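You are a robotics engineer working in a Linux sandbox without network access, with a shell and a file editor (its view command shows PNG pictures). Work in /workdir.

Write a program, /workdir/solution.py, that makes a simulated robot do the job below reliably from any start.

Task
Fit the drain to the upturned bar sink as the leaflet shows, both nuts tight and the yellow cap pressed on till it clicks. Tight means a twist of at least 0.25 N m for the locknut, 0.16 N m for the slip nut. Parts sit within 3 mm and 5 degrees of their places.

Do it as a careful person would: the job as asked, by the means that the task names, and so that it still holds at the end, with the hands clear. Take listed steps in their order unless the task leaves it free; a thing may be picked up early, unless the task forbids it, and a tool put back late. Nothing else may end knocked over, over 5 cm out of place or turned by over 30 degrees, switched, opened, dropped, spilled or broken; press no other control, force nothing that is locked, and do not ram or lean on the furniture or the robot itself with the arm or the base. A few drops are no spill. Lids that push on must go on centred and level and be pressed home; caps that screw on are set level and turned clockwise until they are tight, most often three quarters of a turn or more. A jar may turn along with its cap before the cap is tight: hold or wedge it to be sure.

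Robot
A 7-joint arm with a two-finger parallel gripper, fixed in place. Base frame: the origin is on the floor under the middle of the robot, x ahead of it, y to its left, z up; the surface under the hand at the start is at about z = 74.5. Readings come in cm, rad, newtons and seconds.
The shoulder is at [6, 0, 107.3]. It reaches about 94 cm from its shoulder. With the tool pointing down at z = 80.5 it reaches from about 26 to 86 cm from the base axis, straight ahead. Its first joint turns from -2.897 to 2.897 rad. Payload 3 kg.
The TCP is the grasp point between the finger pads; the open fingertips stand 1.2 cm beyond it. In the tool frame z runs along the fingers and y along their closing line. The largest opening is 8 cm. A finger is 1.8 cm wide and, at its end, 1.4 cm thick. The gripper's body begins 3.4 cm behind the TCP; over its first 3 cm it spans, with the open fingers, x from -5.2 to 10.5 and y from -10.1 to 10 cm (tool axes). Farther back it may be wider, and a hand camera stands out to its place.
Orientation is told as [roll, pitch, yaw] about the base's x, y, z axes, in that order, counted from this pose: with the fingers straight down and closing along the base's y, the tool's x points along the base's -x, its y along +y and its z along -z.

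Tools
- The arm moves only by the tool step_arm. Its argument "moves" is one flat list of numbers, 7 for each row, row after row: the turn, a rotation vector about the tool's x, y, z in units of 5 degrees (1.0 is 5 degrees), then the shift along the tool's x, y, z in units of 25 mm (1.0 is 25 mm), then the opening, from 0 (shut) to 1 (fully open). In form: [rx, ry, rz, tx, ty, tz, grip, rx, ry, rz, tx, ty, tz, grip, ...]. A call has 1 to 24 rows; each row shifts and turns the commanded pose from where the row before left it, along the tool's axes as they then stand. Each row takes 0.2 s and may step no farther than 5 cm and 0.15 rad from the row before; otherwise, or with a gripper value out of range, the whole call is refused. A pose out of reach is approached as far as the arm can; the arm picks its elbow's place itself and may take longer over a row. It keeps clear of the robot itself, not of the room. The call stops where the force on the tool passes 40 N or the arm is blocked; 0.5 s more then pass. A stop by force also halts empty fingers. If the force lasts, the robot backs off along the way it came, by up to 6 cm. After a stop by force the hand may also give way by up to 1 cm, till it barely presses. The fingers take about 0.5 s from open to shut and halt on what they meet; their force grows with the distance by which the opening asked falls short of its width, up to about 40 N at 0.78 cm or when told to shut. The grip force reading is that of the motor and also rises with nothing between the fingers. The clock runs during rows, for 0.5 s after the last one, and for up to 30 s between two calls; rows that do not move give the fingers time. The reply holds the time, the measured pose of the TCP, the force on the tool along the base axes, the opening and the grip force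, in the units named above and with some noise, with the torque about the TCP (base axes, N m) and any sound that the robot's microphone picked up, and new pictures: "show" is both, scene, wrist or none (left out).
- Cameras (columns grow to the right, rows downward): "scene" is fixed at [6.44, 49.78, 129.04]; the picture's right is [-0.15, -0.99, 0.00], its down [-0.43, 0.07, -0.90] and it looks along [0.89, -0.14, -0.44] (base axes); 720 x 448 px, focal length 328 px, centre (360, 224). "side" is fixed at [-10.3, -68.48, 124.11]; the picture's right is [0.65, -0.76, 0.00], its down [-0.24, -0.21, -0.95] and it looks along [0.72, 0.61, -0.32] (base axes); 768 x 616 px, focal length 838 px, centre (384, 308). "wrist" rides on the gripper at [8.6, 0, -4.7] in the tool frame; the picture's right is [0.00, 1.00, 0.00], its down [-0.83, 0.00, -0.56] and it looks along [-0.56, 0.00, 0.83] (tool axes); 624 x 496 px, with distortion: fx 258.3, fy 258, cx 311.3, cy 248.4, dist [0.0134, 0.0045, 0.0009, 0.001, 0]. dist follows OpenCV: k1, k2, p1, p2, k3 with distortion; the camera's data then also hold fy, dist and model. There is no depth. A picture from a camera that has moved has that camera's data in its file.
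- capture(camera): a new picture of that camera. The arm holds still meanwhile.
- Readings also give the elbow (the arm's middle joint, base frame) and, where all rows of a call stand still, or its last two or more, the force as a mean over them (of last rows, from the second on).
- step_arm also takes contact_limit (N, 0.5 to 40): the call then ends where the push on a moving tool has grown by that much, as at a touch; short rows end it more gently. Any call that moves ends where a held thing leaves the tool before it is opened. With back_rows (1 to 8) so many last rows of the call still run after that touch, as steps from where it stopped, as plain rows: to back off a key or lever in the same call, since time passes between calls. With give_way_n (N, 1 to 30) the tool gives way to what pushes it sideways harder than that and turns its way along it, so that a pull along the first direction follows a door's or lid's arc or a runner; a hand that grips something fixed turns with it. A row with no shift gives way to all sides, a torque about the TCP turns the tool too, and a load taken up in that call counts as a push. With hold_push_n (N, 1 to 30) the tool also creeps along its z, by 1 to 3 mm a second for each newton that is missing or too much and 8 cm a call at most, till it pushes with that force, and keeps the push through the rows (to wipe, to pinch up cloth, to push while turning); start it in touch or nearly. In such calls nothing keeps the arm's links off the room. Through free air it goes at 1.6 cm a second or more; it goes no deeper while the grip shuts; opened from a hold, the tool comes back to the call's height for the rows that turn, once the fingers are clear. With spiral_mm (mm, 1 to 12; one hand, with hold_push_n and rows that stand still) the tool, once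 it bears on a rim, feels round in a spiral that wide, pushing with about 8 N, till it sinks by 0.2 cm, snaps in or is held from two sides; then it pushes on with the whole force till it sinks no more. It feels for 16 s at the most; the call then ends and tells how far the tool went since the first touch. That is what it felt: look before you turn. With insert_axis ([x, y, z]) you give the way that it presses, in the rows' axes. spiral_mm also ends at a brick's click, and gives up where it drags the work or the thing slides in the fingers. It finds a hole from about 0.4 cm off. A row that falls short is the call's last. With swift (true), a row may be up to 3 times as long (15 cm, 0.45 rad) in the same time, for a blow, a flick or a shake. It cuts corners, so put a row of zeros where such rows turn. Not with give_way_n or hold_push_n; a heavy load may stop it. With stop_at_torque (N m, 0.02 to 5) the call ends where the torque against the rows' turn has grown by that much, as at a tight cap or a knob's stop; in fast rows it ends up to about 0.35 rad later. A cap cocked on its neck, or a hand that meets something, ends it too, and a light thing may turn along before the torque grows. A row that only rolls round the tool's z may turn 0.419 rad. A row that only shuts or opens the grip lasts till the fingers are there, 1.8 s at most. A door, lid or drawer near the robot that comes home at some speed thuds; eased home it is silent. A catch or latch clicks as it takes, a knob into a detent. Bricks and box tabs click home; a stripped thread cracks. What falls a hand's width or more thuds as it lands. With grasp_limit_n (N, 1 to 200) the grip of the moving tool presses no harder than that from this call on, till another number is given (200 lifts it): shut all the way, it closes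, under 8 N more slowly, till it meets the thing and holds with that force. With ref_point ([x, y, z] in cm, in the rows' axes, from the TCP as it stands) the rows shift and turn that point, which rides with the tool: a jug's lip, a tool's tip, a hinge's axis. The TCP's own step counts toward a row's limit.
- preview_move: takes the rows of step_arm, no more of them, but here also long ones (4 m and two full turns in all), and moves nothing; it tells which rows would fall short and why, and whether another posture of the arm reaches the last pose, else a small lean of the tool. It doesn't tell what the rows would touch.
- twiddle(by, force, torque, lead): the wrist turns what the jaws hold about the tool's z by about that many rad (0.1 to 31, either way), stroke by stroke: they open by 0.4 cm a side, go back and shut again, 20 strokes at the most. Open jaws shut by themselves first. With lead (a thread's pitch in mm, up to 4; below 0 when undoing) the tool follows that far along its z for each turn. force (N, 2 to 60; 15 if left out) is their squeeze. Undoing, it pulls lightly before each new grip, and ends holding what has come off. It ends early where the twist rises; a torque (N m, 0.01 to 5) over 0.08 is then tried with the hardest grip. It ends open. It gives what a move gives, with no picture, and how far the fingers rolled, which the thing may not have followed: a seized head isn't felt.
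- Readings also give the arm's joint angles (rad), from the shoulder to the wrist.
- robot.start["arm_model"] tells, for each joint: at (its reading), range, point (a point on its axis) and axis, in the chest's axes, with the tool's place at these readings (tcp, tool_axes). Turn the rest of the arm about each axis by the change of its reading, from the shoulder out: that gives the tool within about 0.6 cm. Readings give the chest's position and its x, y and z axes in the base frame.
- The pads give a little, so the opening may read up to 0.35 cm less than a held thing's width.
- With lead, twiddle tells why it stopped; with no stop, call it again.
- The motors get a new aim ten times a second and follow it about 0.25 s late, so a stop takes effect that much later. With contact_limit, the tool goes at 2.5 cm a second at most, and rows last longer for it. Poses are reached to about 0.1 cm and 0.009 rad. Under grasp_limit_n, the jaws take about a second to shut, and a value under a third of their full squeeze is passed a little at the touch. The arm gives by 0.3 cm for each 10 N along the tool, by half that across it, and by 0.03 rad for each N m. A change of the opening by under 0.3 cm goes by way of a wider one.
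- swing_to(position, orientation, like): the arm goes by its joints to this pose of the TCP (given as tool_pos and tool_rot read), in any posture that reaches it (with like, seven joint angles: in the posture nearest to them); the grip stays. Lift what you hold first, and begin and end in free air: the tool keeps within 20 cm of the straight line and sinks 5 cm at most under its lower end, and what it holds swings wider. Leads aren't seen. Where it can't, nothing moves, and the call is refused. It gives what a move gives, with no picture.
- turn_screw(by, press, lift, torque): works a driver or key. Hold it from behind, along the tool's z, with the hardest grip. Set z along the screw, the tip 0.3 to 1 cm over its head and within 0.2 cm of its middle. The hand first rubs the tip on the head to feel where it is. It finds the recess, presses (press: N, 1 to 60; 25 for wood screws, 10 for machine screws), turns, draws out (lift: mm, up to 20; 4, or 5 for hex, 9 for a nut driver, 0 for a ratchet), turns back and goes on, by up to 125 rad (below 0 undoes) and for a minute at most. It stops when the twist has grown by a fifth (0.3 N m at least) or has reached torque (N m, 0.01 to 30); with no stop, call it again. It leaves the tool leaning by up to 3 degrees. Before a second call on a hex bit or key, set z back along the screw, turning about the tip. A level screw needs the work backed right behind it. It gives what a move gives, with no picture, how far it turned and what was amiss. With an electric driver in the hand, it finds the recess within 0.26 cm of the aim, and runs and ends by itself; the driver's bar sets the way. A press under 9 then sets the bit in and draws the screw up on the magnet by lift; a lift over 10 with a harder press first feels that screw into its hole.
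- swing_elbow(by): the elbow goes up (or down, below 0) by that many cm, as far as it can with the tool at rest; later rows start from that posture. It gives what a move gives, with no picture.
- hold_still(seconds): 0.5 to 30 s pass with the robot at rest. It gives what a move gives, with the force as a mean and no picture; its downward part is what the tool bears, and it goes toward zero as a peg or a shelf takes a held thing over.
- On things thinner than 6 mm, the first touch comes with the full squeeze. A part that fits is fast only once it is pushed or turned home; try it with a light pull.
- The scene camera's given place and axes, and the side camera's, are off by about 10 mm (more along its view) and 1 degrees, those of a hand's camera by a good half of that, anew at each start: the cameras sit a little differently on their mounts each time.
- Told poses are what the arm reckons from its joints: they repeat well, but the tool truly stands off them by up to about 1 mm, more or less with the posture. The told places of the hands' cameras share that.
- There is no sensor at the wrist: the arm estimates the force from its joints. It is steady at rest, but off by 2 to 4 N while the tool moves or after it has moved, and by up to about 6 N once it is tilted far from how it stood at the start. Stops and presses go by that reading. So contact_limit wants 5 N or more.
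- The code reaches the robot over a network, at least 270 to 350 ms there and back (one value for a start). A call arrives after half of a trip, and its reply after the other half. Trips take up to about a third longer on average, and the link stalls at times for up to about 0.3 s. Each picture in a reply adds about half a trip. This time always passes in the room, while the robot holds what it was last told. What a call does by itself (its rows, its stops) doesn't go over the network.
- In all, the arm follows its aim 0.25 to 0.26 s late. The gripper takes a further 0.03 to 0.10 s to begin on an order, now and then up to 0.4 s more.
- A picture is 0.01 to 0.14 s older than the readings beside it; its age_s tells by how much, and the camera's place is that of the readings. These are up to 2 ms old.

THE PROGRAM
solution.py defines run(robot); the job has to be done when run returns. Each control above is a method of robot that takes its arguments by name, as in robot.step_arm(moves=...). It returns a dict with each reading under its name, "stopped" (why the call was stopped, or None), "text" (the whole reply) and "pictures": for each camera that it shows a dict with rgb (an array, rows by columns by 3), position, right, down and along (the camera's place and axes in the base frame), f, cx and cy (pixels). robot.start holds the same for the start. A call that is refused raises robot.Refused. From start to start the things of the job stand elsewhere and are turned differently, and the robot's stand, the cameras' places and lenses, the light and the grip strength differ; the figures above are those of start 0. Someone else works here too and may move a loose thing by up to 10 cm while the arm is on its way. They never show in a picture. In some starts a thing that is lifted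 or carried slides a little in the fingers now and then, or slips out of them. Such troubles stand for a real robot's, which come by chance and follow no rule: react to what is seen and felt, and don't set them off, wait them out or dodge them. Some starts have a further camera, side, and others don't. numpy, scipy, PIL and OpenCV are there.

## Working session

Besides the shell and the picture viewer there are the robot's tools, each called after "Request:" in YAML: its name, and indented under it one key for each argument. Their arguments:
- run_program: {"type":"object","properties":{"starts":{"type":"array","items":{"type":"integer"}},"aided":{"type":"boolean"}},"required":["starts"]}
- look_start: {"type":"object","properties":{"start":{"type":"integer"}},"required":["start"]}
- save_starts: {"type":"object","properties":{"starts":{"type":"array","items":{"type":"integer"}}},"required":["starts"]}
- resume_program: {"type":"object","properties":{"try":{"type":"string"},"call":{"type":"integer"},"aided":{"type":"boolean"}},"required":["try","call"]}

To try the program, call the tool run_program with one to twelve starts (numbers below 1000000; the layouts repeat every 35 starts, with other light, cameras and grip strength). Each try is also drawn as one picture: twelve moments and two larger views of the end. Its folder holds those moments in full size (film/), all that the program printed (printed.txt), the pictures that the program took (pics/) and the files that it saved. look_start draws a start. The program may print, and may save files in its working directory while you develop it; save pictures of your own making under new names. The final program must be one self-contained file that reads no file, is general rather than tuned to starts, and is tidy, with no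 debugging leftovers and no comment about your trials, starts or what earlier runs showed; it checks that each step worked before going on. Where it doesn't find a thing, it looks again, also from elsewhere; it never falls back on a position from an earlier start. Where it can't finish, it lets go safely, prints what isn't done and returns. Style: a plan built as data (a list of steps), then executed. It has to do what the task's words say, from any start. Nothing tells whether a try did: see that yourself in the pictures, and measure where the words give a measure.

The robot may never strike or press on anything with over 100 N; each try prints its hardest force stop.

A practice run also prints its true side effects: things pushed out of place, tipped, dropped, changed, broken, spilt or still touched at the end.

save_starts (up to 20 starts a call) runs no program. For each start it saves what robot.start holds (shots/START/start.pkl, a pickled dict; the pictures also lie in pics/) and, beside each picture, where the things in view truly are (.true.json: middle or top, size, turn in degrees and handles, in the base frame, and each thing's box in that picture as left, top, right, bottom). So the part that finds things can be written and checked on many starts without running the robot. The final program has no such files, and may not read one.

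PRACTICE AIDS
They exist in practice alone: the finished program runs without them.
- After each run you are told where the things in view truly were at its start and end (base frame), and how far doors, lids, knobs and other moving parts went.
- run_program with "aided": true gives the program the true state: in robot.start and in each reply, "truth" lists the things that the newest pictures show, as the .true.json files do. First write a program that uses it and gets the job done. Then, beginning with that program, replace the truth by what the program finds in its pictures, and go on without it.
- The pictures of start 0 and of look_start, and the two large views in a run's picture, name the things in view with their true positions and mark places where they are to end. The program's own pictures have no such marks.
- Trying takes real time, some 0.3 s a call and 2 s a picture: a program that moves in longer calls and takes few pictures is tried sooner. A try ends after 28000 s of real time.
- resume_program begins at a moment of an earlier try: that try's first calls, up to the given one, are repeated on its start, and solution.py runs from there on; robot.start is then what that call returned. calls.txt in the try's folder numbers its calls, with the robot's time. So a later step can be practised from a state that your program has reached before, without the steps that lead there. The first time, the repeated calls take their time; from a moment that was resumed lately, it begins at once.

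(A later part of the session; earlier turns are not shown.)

```bash
cd /workdir; cat src/d_view.py src/e_shape.py src/f_parts.py
```

```text
# ---------------------------------------------------------------- pictures

BINS = 12                                # directions in which edges are told apart


def camera_pose(picture):
    axes = np.array([picture["right"], picture["down"], picture["along"]], float).T
    return Pose(np.array(picture["position"], float), Rotation.from_matrix(axes).as_matrix())


def sample(image, pixels):
    """The image's values at fractional pixels (column, row), of any shape."""
    flat = pixels.reshape(-1, 2)
    padded = np.zeros(((len(flat) // 1024 + 1) * 1024, 2), np.float32)
    padded[:len(flat)] = flat
    values = cv2.remap(image, padded.reshape(-1, 1024, 2), None, cv2.INTER_LINEAR, borderMode=cv2.BORDER_REPLICATE)
    return values.reshape(len(padded), -1)[:len(flat)].reshape(pixels.shape[:-1] + image.shape[2:])


class View:
    """A picture of the wrist camera, with its lens, its place and its edges."""

    def __init__(self, picture, tool, width, trim, room=None):
        self.picture, self.tool, self.trim, self.room = picture, tool, trim, room
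        self.told = camera_pose(picture)
        self.rgb = np.ascontiguousarray(picture["rgb"])
        self.size = np.array(self.rgb.shape[1::-1])
        r, g, b = cv2.split(cv2.GaussianBlur(np.sqrt(self.rgb.astype(np.float32) + 8), (0, 0), 0.8))
        grey = (r + g + b) / 3
        self.tones = cv2.merge([grey, 1.2 * (r - g), 1.2 * (g - b)])
        self.hues = 2 * np.log(cv2.merge([r / g, g / b, grey / np.median(grey)]))
        self.free = np.pad(np.ones(self.size[::-1] - 8, bool), 4)
        self.maps = {}
        for finger in finger_points(width):
            self.blank(tool(finger))

    def blank(self, points):
        """Leave out what these points, as a solid, hide."""
        hidden = np.zeros(self.free.shape, np.uint8)
        cv2.fillConvexPoly(hidden, cv2.convexHull(self.project(points).astype(np.int32)), 1)
        self.free &= cv2.dilate(hidden, np.ones((7, 7), np.uint8)) == 0

    @property
    def eye(self):
        return self.told @ Pose(self.trim[:3], turn(self.trim[3:6]))

    def project(self, points):
        eye, lens = self.eye, self.picture
        local = (points - eye.p) @ eye.R
        depth = np.maximum(local[..., 2], 0.3)
        x, y = np.clip(local[..., 0] / depth, -3, 3), np.clip(local[..., 1] / depth, -3, 3)
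        k1, k2, p1, p2, k3 = lens["dist"]
        r2 = x * x + y * y
        radial = 1 + r2 * (k1 + r2 * (k2 + r2 * k3))
        u = x * radial + 2 * p1 * x * y + p2 * (r2 + 2 * x * x)
        v = y * radial + p1 * (r2 + 2 * y * y) + 2 * p2 * x * y
        return np.stack([lens["f"] * u + lens["cx"], lens["fy"] * v + lens["cy"]], -1) - 0.5

    def sees(self, points):
        """Which points lie in or about the picture, near enough and not behind the sink."""
        seen = ((np.abs(self.project(points) - self.size / 2) < self.size / 2 + 20).all(-1)
                & (np.linalg.norm(points - self.eye.p, axis=-1) < (48 if self.room else 70)))
        if self.room:
            seen[seen] = self.room.in_sight(self.eye.p, points[seen] + 0.5 * Z)
        return seen

    def cells(self, pixels):
        """Row and column indices of pixels, held inside the picture."""
        whole = np.clip(np.rint(pixels), 0, self.size - 1).astype(int)
        return whole[..., 1], whole[..., 0]

    def edges(self, slack):
        """For each direction: how clear an edge there is within slack pixels, in per cent."""
        if slack not in self.maps:
            gx, gy = (cv2.Sobel(self.tones, cv2.CV_32F, *order, scale=1 / 8) for order in ((1, 0), (0, 1)))
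            xx, xy, yy = (gx * gx).sum(2), (gx * gy).sum(2), (gy * gy).sum(2)
            strength = np.sqrt(np.hypot(xx - yy, 2 * xy))
            clear = strength ** 2 / (strength ** 2 + 0.12 ** 2)
            doubled = np.arctan2(2 * xy, xx - yy)
            disc = cv2.getStructuringElement(cv2.MORPH_ELLIPSE, (2 * slack + 1,) * 2)
            layers = []
            for k in range(BINS):
                layer = clear * np.maximum(np.cos(doubled - math.tau * k / BINS), 0) ** 3
                layer = cv2.GaussianBlur(cv2.dilate(layer, disc), (0, 0), 0.4 + 0.6 * slack)
                layers.append(layer - 0.6 * cv2.blur(layer, (31, 31)))
            self.maps[slack] = np.rint(100 * np.array(layers)).astype(np.int8)
        return self.maps[slack]


# ---------------------------------------------------------------- shapes and how they look

def circle(radius, z, spacing):
    a = np.linspace(0, math.tau, max(12, round(math.tau * radius / spacing)), endpoint=False)
    return (np.c_[radius * np.cos(a), radius * np.sin(a), np.full(len(a), z)],
            np.c_[-np.sin(a), np.cos(a), np.zeros(len(a))])


def segment(a, b, spacing):
    a, b = np.array(a, float), np.array(b, float)
    n = max(1, round(norm(b - a) / spacing))
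    return a + (b - a) * ((np.arange(n) + 0.5) / n)[:, None], np.tile(unit(b - a), (n, 1))


def polygon(corners):
    return tuple(zip(corners, corners[1:] + corners[:1]))


def rectangle(u0, u1, v0, v1, z):
    return polygon([(u0, v0, z), (u1, v0, z), (u1, v1, z), (u0, v1, z)])


def hexagon(flats, z):
    r = flats / math.sqrt(3)
    return polygon([(r * math.cos(deg(a)), r * math.sin(deg(a)), z) for a in range(0, 360, 60)])


@dataclass(frozen=True, eq=False)
class Shape:
    """A thing round its z axis, by the edges that it shows in a picture."""
    rims: tuple = ()                     # circles: radius, height
    walls: tuple = ()                    # cylinders, seen by their flanks: radius, from, to
    lines: tuple = ()                    # straight edges: from, to
    solids: tuple = ()                   # tubes that hide what is behind: inner, outer, from, to

    def __add__(self, other):
        return Shape(self.rims + other.rims, self.walls + other.walls,
                     self.lines + other.lines, self.solids + other.solids)

    def outline(self, eyes, spacing):
        """For each of n eyes: m points on the edges, their directions, and which are seen."""
        fixed = [circle(*rim, spacing) for rim in self.rims] + [segment(*line, spacing) for line in self.lines]
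        points, along = ([np.tile(np.vstack(part), (len(eyes), 1, 1))] for part in zip(*fixed))
        bearing, distance = np.arctan2(eyes[:, 1], eyes[:, 0]), np.hypot(eyes[:, 0], eyes[:, 1])
        shown = [np.ones(points[0].shape[:2], bool)]
        for radius, low, high in self.walls:
            flank = segment(Z * low, Z * high, 1.3 * spacing)[0]
            for side in (-1, 1):
                a = bearing + side * np.arccos(radius / np.maximum(distance, radius))
                points.append(radius * np.c_[np.cos(a), np.sin(a), 0 * a][:, None] + flank)
                along.append(np.tile(Z, points[-1].shape[:2] + (1,)))
                shown.append(np.repeat(distance[:, None] > radius + 0.15 * np.abs(eyes[:, 2:]), len(flank), 1))
        points = np.concatenate(points, 1)
        return points, np.concatenate(along, 1), np.concatenate(shown, 1) & ~self.hides(points, eyes)

    def hides(self, points, eyes):
        rays = eyes[:, None] - points
        rise = np.where(np.abs(rays[..., 2]) < 1e-6, 1e-6, rays[..., 2])
        a = (rays[..., :2] ** 2).sum(-1) + 1e-9
        b = (rays[..., :2] * points[..., :2]).sum(-1)
        c = (points[..., :2] ** 2).sum(-1)
        hidden = np.zeros(points.shape[:2], bool)
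        for inner, outer, low, high in self.solids:
            t0, t1 = (low + 0.03 - points[..., 2]) / rise, (high - 0.03 - points[..., 2]) / rise
            t0, t1 = np.maximum(np.minimum(t0, t1), 0), np.minimum(np.maximum(t0, t1), 1)
            near, start, end = (a * t * t + 2 * b * t + c for t in (np.clip(-b / a, t0, t1), t0, t1))
            hidden |= (t1 > t0) & (near < (outer - 0.04) ** 2) & (np.maximum(start, end) > (inner + 0.04) ** 2)
        return hidden


def drawn(view, shape, places, turns, spacing):
    """The shape's edges in a view, for n poses: points, pixels, their normals, which are seen."""
    eyes = np.einsum("ni,nij->nj", view.eye.p - places, turns)
    points, along, seen = shape.outline(eyes, spacing)
    world = points @ turns.transpose(0, 2, 1) + places[:, None]
    pixels = view.project(world)
    along = view.project(world + 0.02 * along @ turns.transpose(0, 2, 1)) - pixels
    normals = along[..., ::-1] * [-1, 1] / (np.linalg.norm(along, axis=-1, keepdims=True) + 1e-9)
    return points, pixels, normals, seen & view.free[view.cells(pixels)]


def support(views, shape, places, turns, slack, spacing):
    """How well the pictures bear out the shape's edges, for each of n poses; about 0 to 0.8."""
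    total, count = np.zeros(len(places)), np.zeros(len(places))
    for view in views:
        some = view.sees(places)
        _, pixels, normals, seen = drawn(view, shape, places[some], turns[some], spacing)
        bins = np.rint(np.arctan2(normals[..., 1], normals[..., 0]) * BINS / math.pi).astype(int) % BINS
        total[some] += (view.edges(slack)[(bins, *view.cells(pixels))] * seen).sum(1, dtype=np.float32)
        count[some] += seen.sum(1)
    return total / 100 / (count + 3 / spacing)


def nearest_edges(view, pixels, normals, reach):
    """How far along each normal the picture's edge lies, and how clear it is."""
    steps = np.arange(-reach - 1, reach + 1.01, 0.5)
    line = pixels[:, None] + steps[:, None] * normals[:, None]
    beside = (normals[:, ::-1] * [-1, 1])[:, None]
    profile = sum(sample(view.tones, line + k * beside) for k in (-1, 0, 1)) / 3
    slope = np.linalg.norm(profile[:, 2:] - profile[:, :-2], axis=-1)
    before, here, after = slope[:, :-2], slope[:, 1:-1], slope[:, 2:]
    clear = here ** 2 / (here ** 2 + 0.12 ** 2) * ((here >= before) & (here > after))
    best = np.argmax(clear * here ** 0.3 * np.exp(-(steps[2:-2] / reach) ** 2), 1)
    before, here, after, clear = (v[np.arange(len(best)), best] for v in (before, here, after, clear))
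    return steps[2:-2][best] + 0.25 * (before - after) / np.minimum(before - 2 * here + after, -1e-6), clear


def refine(views, scene, spread, reaches=(5, 3, 3, 2, 2, 2)):
    """Least squares on the edges.  scene(x) gives the shapes with their poses for the
    unknowns x, which are about 0 with the given spread.  Returns x and, for each bit
    of edge, how clearly it was found in its place."""
    spread = np.array(spread, float)
    x = np.zeros(len(spread))
    for reach in reaches:
        marks, offsets, clears = [], [], []
        for k, (shape, pose) in enumerate(scene(x)):
            for view in views:
                *all_of, seen = drawn(view, shape, pose.p[None], pose.R[None], 0.2)
                points, pixels, normals = (v[seen] for v in all_of)
                if len(points) and view.sees(pose.p[None])[0]:
                    offset, clear = nearest_edges(view, pixels, normals, reach)
                    marks.append((k, view, points, pixels, normals))
                    offsets.append(offset)
                    clears.append(clear)
        if not marks:
            return x, np.zeros(0)
        offset, clear = np.concatenate(offsets), np.concatenate(clears)
        columns = []
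        for small in np.eye(len(x)) * 1e-3:
            moved = scene(x + small)
            columns.append(np.concatenate([((view.project(moved[k][1](points)) - pixels) * normals).sum(1) / 1e-3
                                           for k, view, points, pixels, normals in marks]))
        jacobian, step = np.array(columns).T, np.zeros(len(x))
        for scale in (reach / 2, reach / 3, reach / 4, reach / 4):
            weighted = jacobian.T * (0.3 * clear / (1 + ((offset - jacobian @ step) / scale) ** 2))
            step = np.linalg.solve(weighted @ jacobian + np.diag(spread ** -2), weighted @ offset - x / spread ** 2)
        x = x + step
    scene(x)
    return x, clear * (np.abs(offset - jacobian @ step) < 1.0)


# ---------------------------------------------------------------- the things of the job

@dataclass(frozen=True, eq=False)
class Part:
    """A part as it stands the right way up, with its origin in the middle of its foot."""
    name: str
    shape: Shape
    radius: float
    height: float
    core: tuple                          # a circle inside its material: radius, height
    tint: tuple                          # its hues (see View), and how far they may be off
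    width: float = 0.0                   # between the fingers
    pinch: float = 0.0                   # the height at which they take it
    depth: float = 0.0                   # how far their tips should go beyond that
    force: float = 0.0
    either_way_up: bool = False
    flats: bool = False

    @property
    def middle(self):
        return Z * self.height / 2

    @property
    def hull(self):
        return np.vstack([circle(self.radius, z, 0.5)[0] for z in (0, self.height / 2, self.height)])


def ring(inner, outer, height):
    return Shape(rims=((inner, height), (outer, height)))


# The sink, from the middle of its bottom: two pads, the label and the foot of the boss.
MARKINGS = Shape(rims=((3.87, 0.0),),
                 lines=(rectangle(-5.0, 5.0, 4.6, 7.0, 0.06) + rectangle(-5.0, 5.0, -7.0, -4.6, 0.06)
                        + rectangle(-6.71, -4.89, -3.51, 3.51, 0.03)))
BARE_DRAIN = Shape(rims=((1.27, 3.86), (1.83, 3.97), (1.92, 2.45), (2.33, 2.3), (2.33, 0.53)),
                   walls=((1.92, 2.45, 3.7), (2.33, 0.53, 2.3)),
                   solids=((1.27, 1.92, 2.2, 3.86), (1.27, 2.33, 0.0, 2.3)))
MARKINGS_ROUND = BARE_DRAIN + Shape(rims=MARKINGS.rims)
PEG_TOPS = Shape(lines=sum((polygon([tuple(p) for p in circle(2.2, PEG + 0.15 - SINK, 1.1)[0] + [u, v, 0]])
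                            for u, v in PEGS), ()))
BARE_SINK = Part("sink", MARKINGS + BARE_DRAIN, 4.0, 0.0, (5.8, 0.0), ((0.02, 0.0, 0.0), (0.15, 0.2, 2.0)))
SINK_IN_JIG = replace(BARE_SINK, shape=BARE_SINK.shape + PEG_TOPS)

GASKET = Part("rubber gasket", ring(2.4, 2.91, 0.3), 2.9, 0.3, (2.64, 0.15),
              ((0.04, 0.01, -0.8), (0.2, 0.2, 0.45)), width=0.57, pinch=0.15, depth=0.6, force=15,
              either_way_up=True)
FRICTION_RING = Part("friction ring", ring(2.4, 2.93, 0.2), 2.9, 0.2, (2.66, 0.1),
                     ((0.64, 0.15, -0.2), (0.28, 0.25, 1.0)), width=5.8, pinch=0.1, depth=0.48, force=10,
                     either_way_up=True)
LOCKNUT = Part("locknut",
               Shape(rims=((2.38, 1.0), (2.38, 0.0)), lines=hexagon(5.71, 1.0) + hexagon(5.71, 0.0),
                     solids=((2.38, 2.95, 0.0, 1.0),)),
               3.2, 1.0, (2.62, 0.5), ((0.05, 0.07, 0.0), (0.16, 0.24, 1.2)),
               width=5.68, pinch=0.55, depth=0.38, force=20, either_way_up=True, flats=True)
WASHER = Part("flanged washer",
              Shape(rims=((1.07, 1.15), (1.28, 1.15), (1.39, 0.28), (1.67, 0.18), (1.67, 0.0), (1.07, 0.0)),
                    walls=((1.36, 0.35, 1.1),), solids=((1.07, 1.36, 0.0, 1.15), (1.07, 1.67, 0.0, 0.18))),
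              1.66, 1.15, (1.22, 0.55), ((-0.35, -0.43, -0.4), (0.3, 0.3, 1.2)),
              width=2.67, pinch=0.75, depth=0.43, force=10)
TAILPIECE = Part("tailpiece",
                 Shape(rims=((1.41, 8.46), (1.55, 8.46), (1.88, 0.16)), walls=((1.57, 0.25, 8.4),),
                       solids=((1.41, 1.56, 0.0, 8.46),)),
                 1.85, 8.5, (1.5, 4.2), ((0.15, 0.2, -0.3), (0.5, 0.6, 3.0)),
                 width=3.15, pinch=6.8, depth=1.18, force=15)
SLIP_NUT = Part("slip nut",
                Shape(rims=((1.61, 1.8), (2.26, 1.8), (2.42, 0.05), (2.0, 0.0)), walls=((2.42, 0.05, 1.65),),
                      solids=((1.61, 2.3, 1.5, 1.8), (2.0, 2.4, 0.0, 1.65))),
                2.4, 1.8, (2.05, 1.4), ((0.04, 0.06, 0.2), (0.13, 0.17, 0.7)),
                width=4.75, pinch=0.95, depth=0.53, force=10)
CAP = Part("yellow cap",
           Shape(rims=((1.93, 1.6), (1.92, 0.0), (1.6, 0.0)), walls=((1.92, 0.0, 1.6),),
                 solids=((0.0, 1.92, 1.4, 1.6), (1.6, 1.92, 0.0, 1.6))),
           1.93, 1.7, (1.4, 1.1), ((0.15, 0.95, 0.0), (0.25, 0.42, 1.2)),
           width=3.8, pinch=0.85, depth=0.53, force=30)
PARTS = (FRICTION_RING, WASHER, CAP, GASKET, SLIP_NUT, LOCKNUT, TAILPIECE)    # the plainest to see first


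@dataclass(frozen=True)
class Seat:
    """Where a part goes, by the heights of its foot."""
    entry: float                         # where it first meets what is there
    let_go: float
    rest: float                          # where it then lies
    play: float                          # how much higher it may stop, or lie
    off: float                           # how far it may lie from the drain's axis
    tilt: float
    on: Part = None                      # what it is aimed at, if not the drain


SEATS = {
    GASKET: Seat(DRAIN, DRAIN + 0.3, BOSS, 2.6, 0.8, deg(40)),
    FRICTION_RING: Seat(DRAIN, BOSS + 0.5, BOSS + 0.3, 2.2, 0.8, deg(40)),
    LOCKNUT: Seat(DRAIN, BOSS + 1.75, BOSS + 1.4, 0.6, 0.3, deg(6)),
    WASHER: Seat(DRAIN, DRAIN - 0.13, DRAIN - 0.15, 0.35, 0.17, deg(6)),
    TAILPIECE: Seat(DRAIN + 1.0, DRAIN + 0.1, DRAIN + 0.1, 0.5, 0.4, deg(4), WASHER),
    SLIP_NUT: Seat(DRAIN + 8.6, DRAIN + 4.1, DRAIN - 0.4, 0.8, 0.3, deg(7), TAILPIECE),
    CAP: Seat(DRAIN + 8.6, DRAIN + 7.35, DRAIN + 7.3, 0.4, 0.4, deg(6), TAILPIECE),
}
```

```bash
cd /workdir; cat src/g_find.py src/h_pilot.py src/i_scout.py
```

```text
# ---------------------------------------------------------------- finding things in pictures

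def likeness(views, part, places, turns):
    """How like the part's colour the pictures are where it would be, for n poses; 0 to 1."""
    total, count = np.zeros(len(places)), np.zeros(len(places))
    core = circle(*part.core, part.core[0] / 2)[0]
    for view in views:
        some = view.sees(places + turns @ part.middle)
        pixels = view.project(core @ turns[some].transpose(0, 2, 1) + places[some, None])
        off = (((sample(view.hues, pixels) - part.tint[0]) / part.tint[1]) ** 2).sum(-1)
        free = view.free[view.cells(pixels)]
        total[some] += (free / (1 + off ** 2)).sum(1)
        count[some] += free.sum(1)
    return total / np.maximum(count, 1)


def merit(views, part, places, turns, slack, spacing):
    """Edges and colour together, for n poses."""
    scores = np.zeros(len(places))
    for first in range(0, len(places), 3000):
        colour = likeness(views, part, places[first:first + 3000], turns[first:first + 3000])
        some = first + np.flatnonzero(colour > 0.12)
        scores[some] = (support(views, part.shape, places[some], turns[some], slack, spacing)
                        * (0.4 + 0.6 * colour[some - first]))
    return scores


def peaks(places, scores, count, apart):
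    """Indices of the best scores that lie apart."""
    scores, best = scores.copy(), []
    while len(best) < count and len(scores) and scores.max() > 0.03:
        best.append(scores.argmax())
        scores[np.linalg.norm(places - places[best[-1]], axis=1) < apart] = 0
    return best


def varied(part, pose, x):
    """The pose shifted by x[:3] and turned by x[3:], in the part's own axes and about its middle."""
    return pose.turned(pose.R @ x[3:], pose(part.middle)).shifted(pose.R @ x[:3])


def home_in(views, part, pose, spread, slacks=(4, 3, 2, 2, 1)):
    """Draw poses round the guess, and narrow down on the best of them."""
    random = np.random.default_rng(0)
    mean, root = np.zeros(6), np.diag(spread)
    for slack in slacks:
        x = mean + random.standard_normal((400, 6)) @ root.T
        x[0] = mean
        turns = pose.R @ Rotation.from_rotvec(x[:, 3:]).as_matrix()
        places = pose(part.middle + x[:, :3]) - turns @ part.middle
        best = x[np.argsort(-merit(views, part, places, turns, slack, part.radius / 4))[:20]]
        mean = best[:8].mean(0)
        root = np.linalg.cholesky(np.cov(best.T) + np.diag((0.08 * np.array(spread)) ** 2 + 1e-9))
    return varied(part, pose, mean)


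@dataclass(frozen=True)
class Fit:
    pose: Pose
    quality: float                       # the share of the edges found, less for a wrong colour
    evidence: float                      # edges found against edges missed


def fit(views, part, guess, spread=(0.3, 0.3, 0.3, 0.15, 0.15, 0.15), reaches=(4, 3, 2, 2, 2)):
    x, found = refine(views, lambda x: [(part.shape, varied(part, guess, x))], spread, reaches)
    pose = varied(part, guess, x)
    colour = likeness(views, part, pose.p[None], pose.R[None])[0]
    quality = found.sum() / (len(found) + 4) * min(1, 0.3 + 1.2 * colour)
    return Fit(pose, quality, float((found - 0.45).sum()))


def upended(part, pose):
    return pose.turned(pose.R[:, 0] * math.pi, pose(part.middle))


def best_of(fits):
    return max(fits, key=lambda one: one.evidence)


def fit_widely(views, part, guesses):
    """The best fit near any of the guesses, with the part either way up."""
    swing = 0.4 / max(part.radius, part.height / 2)
    spread = (0.4, 0.4, 0.3, swing, swing, 0.25 * part.flats)
    if not part.either_way_up:
        guesses = guesses + [upended(part, guess) for guess in guesses]
    found = best_of(fit(views, part, start) for guess in guesses
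                    for start in (guess, home_in(views, part, guess, spread)))
    if part.either_way_up and found.pose.axis[2] < 0:
        return replace(found, pose=upended(part, found.pose))
    return found


def grounded(views, room, part, found):
    """The fit, corrected to lie flat on the ground if that agrees with the pictures."""
    up, middle = Z * np.sign(found.pose.axis[2]), found.pose(part.middle)
    height = room.ground(part.hull[:, :2] + middle[:2]).max() + part.height / 2
    if angle(found.pose.axis, up) > deg(8) or abs(middle[2] - height) > 0.8:
        return found
    level = align(found.pose.axis, up) @ found.pose.R
    guess = Pose(np.r_[middle[:2], height] - level @ part.middle, level)
    flat = fit(views, part, guess, (0.3, 0.3, 0.03, 0.002, 0.002, 0.1), (8, 5, 3, 2, 2))
    return flat if flat.quality > 0.85 * found.quality else found


def lowered(room, part, spots, attitude):
    """The height of the part's middle when it is let down, so turned, over each spot."""
    hull = (part.hull - part.middle) @ attitude.T
    return (room.ground(spots[:, None] + hull[:, :2]) - hull[:, 2]).max(1)


def resting_poses(room, part, spots, attitude):
    """Places and turns of the part lying at the spots, flat or leaning on a step."""
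    heights, turns = lowered(room, part, spots, attitude), np.tile(attitude, (len(spots), 1, 1))
    astride = np.flatnonzero(heights - room.ground(spots) > (heights - room.ground(spots)).min() + 0.2)
    if part.height < part.radius:
        for tilt, way in grid(np.radians([8, 15, 22, 29, 36, 43]), np.radians(np.arange(0, 360, 45))):
            leaning = turn(room.jig.R @ [math.cos(way), math.sin(way), 0] * tilt) @ attitude
            lower = lowered(room, part, spots[astride], leaning)
            better = lower < heights[astride]
            heights[astride[better]], turns[astride[better]] = lower[better], leaning
    return np.c_[spots, heights] - turns @ part.middle, turns


def attitudes(part, fallen):
    """How the part may lie: the right way up, or else on its head or its side."""
    if not fallen:
        return [turn(Z * deg(a)) for a in ((0, 20, 40) if part.flats else (0,))]
    sides = [turn(Z * deg(a)) @ turn(X * math.pi / 2) for a in range(0, 180, 15)]
    return ([] if part.either_way_up else [turn(X * math.pi)]) + (sides if part.height > 0.5 else [])


def candidates(views, room, part, spots):
    """Fits of the part at the most likely of the spots, best first."""
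    for other, pose in room.parts.items():
        if other is not part:
            spots = spots[np.linalg.norm(spots - pose(other.middle)[:2], axis=1) > other.radius + 0.5]
    fits = []
    for fallen in (False, True):
        poses = [resting_poses(room, part, spots, attitude) for attitude in attitudes(part, fallen)]
        if poses and not any(one.quality > 0.65 and one.evidence > 40 for one in fits):
            places, turns = (np.concatenate(column) for column in zip(*poses))
            scores = merit(views, part, places, turns, 3, part.radius / 4)
            fits += [fit_widely(views, part, [Pose(places[k], turns[k])])
                     for k in peaks(places + turns @ part.middle, scores, 3, 2.5)]
    return sorted((one for one in fits if one.quality > 0.42), key=lambda one: -one.evidence)


def spot_sink(view):
    """The best fit of the sink in its jig to one picture, or None."""
    spots = grid(np.arange(-10, 95, 0.7), np.arange(-90, 90, 0.7), [SINK])
    level = np.tile(np.eye(3), (len(spots), 1, 1))
    grey = likeness([view], SINK_IN_JIG, spots, level) > 0.5
    spots, level = spots[grey], level[grey]
    spots = spots[peaks(spots, support([view], MARKINGS_ROUND, spots, level, 2, 0.6), 25, 1.0)]
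    if not len(spots):
        return None
    yaws = np.array([turn(Z * deg(a)) for a in range(0, 360, 4)])
    places, turns = np.repeat(spots, len(yaws), 0), np.tile(yaws, (len(spots), 1, 1))
    best = merit([view], SINK_IN_JIG, places, turns, 3, 0.8).argmax()
    return fit([view], SINK_IN_JIG, Pose(places[best], turns[best]), (0.5, 0.5, 0.5, 0.005, 0.005, 0.05))


def calibrate(views, trim, guess):
    """Find the sink, and how the camera truly sits (trim), from pictures all round the drain."""
    marks = np.vstack([np.array(MARKINGS.lines)[:, 0], Z * 4])
    seen = [view.project(home_in([view], BARE_SINK, guess, (1.0, 1.0, 0.7, 0.01, 0.01, 0.03),
                                 (12, 8, 6, 4, 3, 2, 1))(marks)) for view in views]

    def scene(x):
        trim[:] = x[4:]
        return [(BARE_SINK.shape, guess.turned(Z * x[3], guess.p).shifted(x[:3]))]

    def misfit(x):
        points = scene(x)[0][1](marks)
        return np.r_[np.ravel([view.project(points) - pixels for view, pixels in zip(views, seen)]) / 2, x / spread]

    spread = np.array([1.5, 1.5, 1.0, 0.05, 0.5, 0.5, 0.5, 0.01, 0.01, 0.01])
    rough = least_squares(misfit, np.zeros(10), loss="cauchy", f_scale=2.0, x_scale=spread).x
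    x, found = refine(views, lambda x: scene(rough + x), spread, (6, 4, 3, 3, 2, 2, 2))
    return Fit(scene(rough + x)[0][1], found.mean(), float((found - 0.45).sum()))


# ---------------------------------------------------------------- moving about and looking

class Pilot:
    """Finds the hand a clear way through the room, and drives it."""

    def __init__(self, arm):
        self.arm, self.chain = arm, arm.chain
        self.room = None

    def posture(self, tool):
        """Joint angles that reach the pose with the forearm clear of the room; or None."""
        q = self.chain.solve(tool, 0.15)
        return q if q is not None and self.room.gap(self.chain.links(q)) > 6.5 else None

    def body(self):
        """Points on the hand and on what it holds, in the tool's frame."""
        points = hand_points(self.arm.width)
        return np.vstack([points, self.arm.hold(self.arm.held.hull)]) if self.arm.held else points

    def raised(self, pose, height):
        """The pose lifted to a height, and drawn in as far as it takes; with its joint angles."""
        for inward in (0, 2, 4, 7, 10):
            lifted = pose.at_height(max(height, pose.p[2]))
            lifted = lifted.shifted(inward * unit((self.chain.shoulder - pose.p) * [1, 1, 0]))
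            q = self.chain.solve(lifted, 0.05)
            if q is not None:
                return lifted, q
        return None

    def sweep(self, a, qa, b, qb):
        """Poses and joint angles from a to b, evenly in the joints."""
        off_a, off_b = self.chain.forward(qa)[0].inverse @ a, self.chain.forward(qb)[0].inverse @ b
        twist = rotvec(off_a.R.T @ off_b.R)
        poses, postures, last = [a], [qa], None
        for share in np.linspace(0, 1, math.ceil(np.abs(qb - qa).sum() / 0.02) + 2):
            q = qa + share * (qb - qa)
            off = Pose(off_a.p + share * (off_b.p - off_a.p), off_a.R @ turn(share * twist))
            pose = self.chain.forward(q)[0] @ off
            if len(poses[-1].towards(pose)) > 1:
                poses.append(last[0])
                postures.append(last[1])
            last = pose, q
        return poses + [b], postures + [qb]

    def route(self, goal):
        """The lowest clear way: up, across and down."""
        body, here, ways = self.body(), self.arm.pose, []
        enough = min(2.0, self.room.gap(here(body)) - 0.2, self.room.gap(goal(body)) - 0.2) if self.room else 0
        for height in (0, 88, 94, 100, 106, 112):
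            start, end = self.raised(here, height), self.raised(goal, height)
            if start and end:
                across, postures = self.sweep(*start, *end)
                path = here.towards(start[0]) + across + [end[0]] + end[0].towards(goal)
                if not self.room:
                    return path
                fine = [pose for a, b in zip([here] + path, path) for pose in a.towards(b, 2.0, 0.1)]
                gap = min(self.room.gap(np.vstack([pose(body) for pose in fine])),
                          self.room.gap(np.vstack([self.chain.links(q) for q in postures])) - 4.5)
                if gap >= enough:
                    return path
                ways.append((gap, path))
        gap, path = max(ways, key=lambda way: way[0], default=(-1, None))
        if gap < min(0.5, enough):
            raise Setback("there is no clear way for the hand")
        return path

    def travel(self, goal):
        for _ in range(3):
            self.arm.follow(self.route(goal), all_the_way=False)
            if norm(self.arm.pose.p - goal.p) < 0.6 and norm(rotvec(self.arm.pose.R.T @ goal.R)) < 0.04:
                return
            self.arm.read(self.arm.robot.swing_elbow(by=15))
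        raise Setback("the arm fell short")


class Eye:
    """Takes the wrist camera to where it sees a place."""

    def __init__(self, pilot):
        self.pilot, self.arm = pilot, pilot.arm
        self.mount = self.arm.pose.inverse @ camera_pose(self.arm.robot.start["pictures"]["wrist"])
        self.trim = np.zeros(6)

    def shoot(self):
        picture = self.arm.robot.capture(camera="wrist")["pictures"]["wrist"]
        return View(picture, camera_pose(picture) @ self.mount.inverse, self.arm.width, self.trim, self.pilot.room)

    def vantage(self, target, distance, yaw, tilt, off):
        """The tool's pose that shows the target at off from the picture's middle, and the ray to it."""
        attitude = turn(Z * (self.arm.chain.bearing(target) + deg(yaw))) @ DOWN @ turn(Y * deg(tilt))
        ray = attitude @ self.mount.R @ unit([*off, 1])
        return Pose(target - distance * ray - attitude @ self.mount.p, attitude), ray

    def usable(self, tool, target, but=None):
        room, eye = self.pilot.room, tool(self.mount.p)
        sight = np.linspace(target + 3.5 * unit(eye - target), eye, 14)
        return (room.gap(tool(hand_points(8))) > 2.5 and room.gap(sight, but) > 0.8
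                and self.pilot.posture(tool) is not None)

    def look_at(self, target, distance, slant=deg(15), earlier=(), but=None):
        """A picture of the target, from about that slant and from elsewhere than the earlier views."""
        options = []
        for yaw, tilt, farther in grid(range(-105, 200, 30), (-15, 0, 17, 34, 50), (0, 0.3, 0.7)):
            for off in ((0, 0), (0.45, -0.1), (-0.45, -0.1), (0, -0.45), (0, 0.35)):
                tool, ray = self.vantage(target, distance * (1 + farther), yaw, tilt, off)
                apart = min([angle(ray, target - view.eye.p) for view in earlier] + [deg(35) + slant / 2])
                cost = (0.15 * norm(rotvec(self.arm.pose.R.T @ tool.R)) + abs(angle(ray, -Z) - slant)
                        + 0.4 * norm(off) + 1.2 * farther - 2.5 * apart)
                options.append((cost, tool))
        for _, tool in sorted(options, key=lambda option: option[0]):
            if self.usable(tool, target, but):
                self.pilot.travel(tool)
                return self.shoot()
        raise Setback("the camera cannot be brought to see the place")


CALIBRATION = ((24, 0, 0, (0.3, 0)), (14, 0, 34, (-0.4, 0)), (14, -90, 0, (0, 0.2)), (22, -90, 34, (0.4, -0.3)),
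               (15, 0, -15, (0, 0)), (14, 90, 0, (0.3, -0.3)), (22, 90, 34, (-0.4, -0.3)),
               (20, 180, 0, (-0.3, 0.1)), (14, 180, 45, (0, 0)))      # distance, yaw, tilt, off
SURVEY = ((2, 28), (-15, 32), (-21, 12), (-21, -12), (-14, -32), (6, -29))
WIDER_SURVEY = ((18, -36), (19, -15), (18, 4), (0, 0), (8, 22), (-2, 42), (-26, 36), (-28, 0),
                (-26, -36), (-4, -44), (-4, -18))


class Scout:
    """Keeps track of where the sink and the parts are."""

    def __init__(self, eye):
        self.eye, self.pilot = eye, eye.pilot
        self.sink = None
        self.fitted = {}                 # part -> its pose on the drain, in the sink's frame

    @property
    def room(self):
        return self.pilot.room

    def find_sink(self):
        """Look round from high up, then go all round the drain."""
        self.pilot.room = None
        chain = self.pilot.chain
        for reach, bearing in ((40, 25), (40, -15), (40, 65), (55, 5), (55, 45), (40, -55), (40, 100)):
            heading = turn(Z * deg(bearing))
            self.pilot.travel(Pose(chain.shoulder + heading @ [reach, 0, 11], heading @ DOWN))
            rough = spot_sink(self.eye.shoot())
            if rough and rough.quality > 0.6 and rough.evidence > 120:
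                break
        else:
            raise Setback("the sink is not to be seen")
        self.settle_on(rough.pose)
        views, drain = [], self.sink(3 * Z)
        for vantage in CALIBRATION:
            tool = self.eye.vantage(drain, *vantage)[0]
            if self.eye.usable(tool, drain + Z):
                self.pilot.travel(tool)
                views.append(self.eye.shoot())
        found = calibrate(views, self.eye.trim, self.sink) if len(views) > 3 else None
        if not found or found.quality < 0.6:
            self.eye.trim[:] = 0
            raise Setback("the sink could not be measured")
        self.settle_on(found.pose)

    def settle_on(self, sink):
        self.sink = Pose(sink.p, align(sink.axis, Z) @ sink.R).at_height(SINK)
        self.pilot.room = Room(self.sink.at_height(0))

    def sink_in(self, view):
        """The sink's pose as this picture has it, by its pads and label."""
        look = replace(BARE_SINK, shape=Shape(lines=MARKINGS.lines, solids=((0, 2.6, 0, self.room.stack - SINK),)))
        if WASHER not in self.fitted:
            look = replace(look, shape=Shape(BARE_DRAIN.rims[:2], BARE_DRAIN.walls[:1], MARKINGS.lines, BARE_DRAIN.solids))
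        spread = (0.3, 0.3, 0.1, 0.001, 0.001, 0.03)
        found = fit([view], look, self.sink, spread, (8, 5, 3, 2, 2))
        if found.quality < 0.6:
            rough = home_in([view], look, self.sink, (1.0, 1.0, 0.05, 0, 0, 0.06), (12, 8, 6, 4, 2, 1))
            found = best_of([found, fit([view], look, rough, spread)])
        if found.quality < 0.4:
            raise Setback("the sink is not where it was")
        self.sink = found.pose.at_height(SINK)
        return found.pose

    def survey(self, places, distance=32):
        views = []
        for place in places:
            try:
                views.append(self.eye.look_at(np.r_[place, self.room.ground(place)], distance, slant=0))
            except Setback as setback:
                print("Could not look at one place:", setback)
        return views

    def in_jig(self, places):
        return self.room.jig(np.c_[places, np.zeros(len(places))])[:, :2]

    def everywhere(self):
        return self.in_jig(grid(np.arange(-34, 28, 0.6), np.arange(-50, 50, 0.6)))

    def find_parts(self):
        """Note where the parts lie; those not seen now are searched for when they are wanted."""
        views = self.survey(self.in_jig(SURVEY))
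        for part in PARTS:
            for found in candidates(views, self.room, part, self.everywhere())[:1]:
                self.room.parts[part] = found.pose

    def inspect(self, part, guess):
        """The part's pose from two close views about the guess, or None if it is not there."""
        look, guesses, slant = part, [guess], deg(15)
        if self.room.on_axis(guess(part.middle)):
            heights = np.arange(SEATS[part].rest, SEATS[part].entry + 0.5, 1.2)
            guesses += [Pose(self.sink.at_height(z).p, guess.R) for z in heights]
            pillar = (0, 1.55 if TAILPIECE in self.fitted else 1.9, 0, self.room.stack - guess.p[2])
            if pillar[3] > part.height + 0.5:
                look = replace(part, shape=part.shape + Shape(solids=(pillar,)))
            slant = deg(45)
        self.room.parts[part] = guess
        views = []
        for _ in range(2):
            views.append(self.eye.look_at(guess(part.middle), 15 + part.height / 2, slant, views, but=part))
            found = fit_widely(views, look, guesses)
            if fit(views[-1:], look, found.pose, (0.05,) * 3 + (0.02,) * 3).quality < 0.45:
                return None
            guesses = [guess, found.pose]
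        if self.room.on_axis(found.pose(part.middle)):
            self.sink_in(views[-1])
        else:
            found = grounded(views, self.room, part, found)
            self.recheck_neighbours(views, part)
        self.room.parts[part] = found.pose
        return found.pose

    def recheck_neighbours(self, views, part):
        """Follow up other parts close by that have been moved."""
        here = self.room.parts[part].p
        for other, pose in list(self.room.parts.items()):
            if other is not part and norm(pose.p - here) < 14 and fit(views, other, pose).quality < 0.3:
                for found in candidates(views, self.room, other, self.around(pose.p))[:1]:
                    if found.quality > 0.55:
                        self.room.parts[other] = found.pose

    @staticmethod
    def around(point):
        return point[:2] + grid(*[np.arange(-15, 15, 0.6)] * 2)

    def locate(self, part):
        """The part's pose: where it was last seen, or else near by, or else anywhere."""
        last = self.room.parts.get(part)
        pose = self.inspect(part, last) if last else None
        rounds = [(self.in_jig(SURVEY), 32, self.everywhere()), (self.in_jig(WIDER_SURVEY), 30, self.everywhere())]
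        if last:
            aside = self.in_jig(np.array([[0, 6], [0, -6]])) - self.room.jig.p[:2]
            rounds.insert(0, (last.p[:2] + aside, 28, self.around(last.p)))
        for places, distance, spots in rounds:
            if pose:
                break
            self.room.parts.pop(part, None)
            for found in candidates(self.survey(places, distance), self.room, part, spots)[:3]:
                pose = pose or self.inspect(part, found.pose)
        pose = pose or self.inspect(part, self.sink.at_height(SEATS[part].rest))
        if not pose:
            self.room.parts.pop(part, None)
            raise Failure(f"the {part.name} is nowhere to be seen")
        return pose
```

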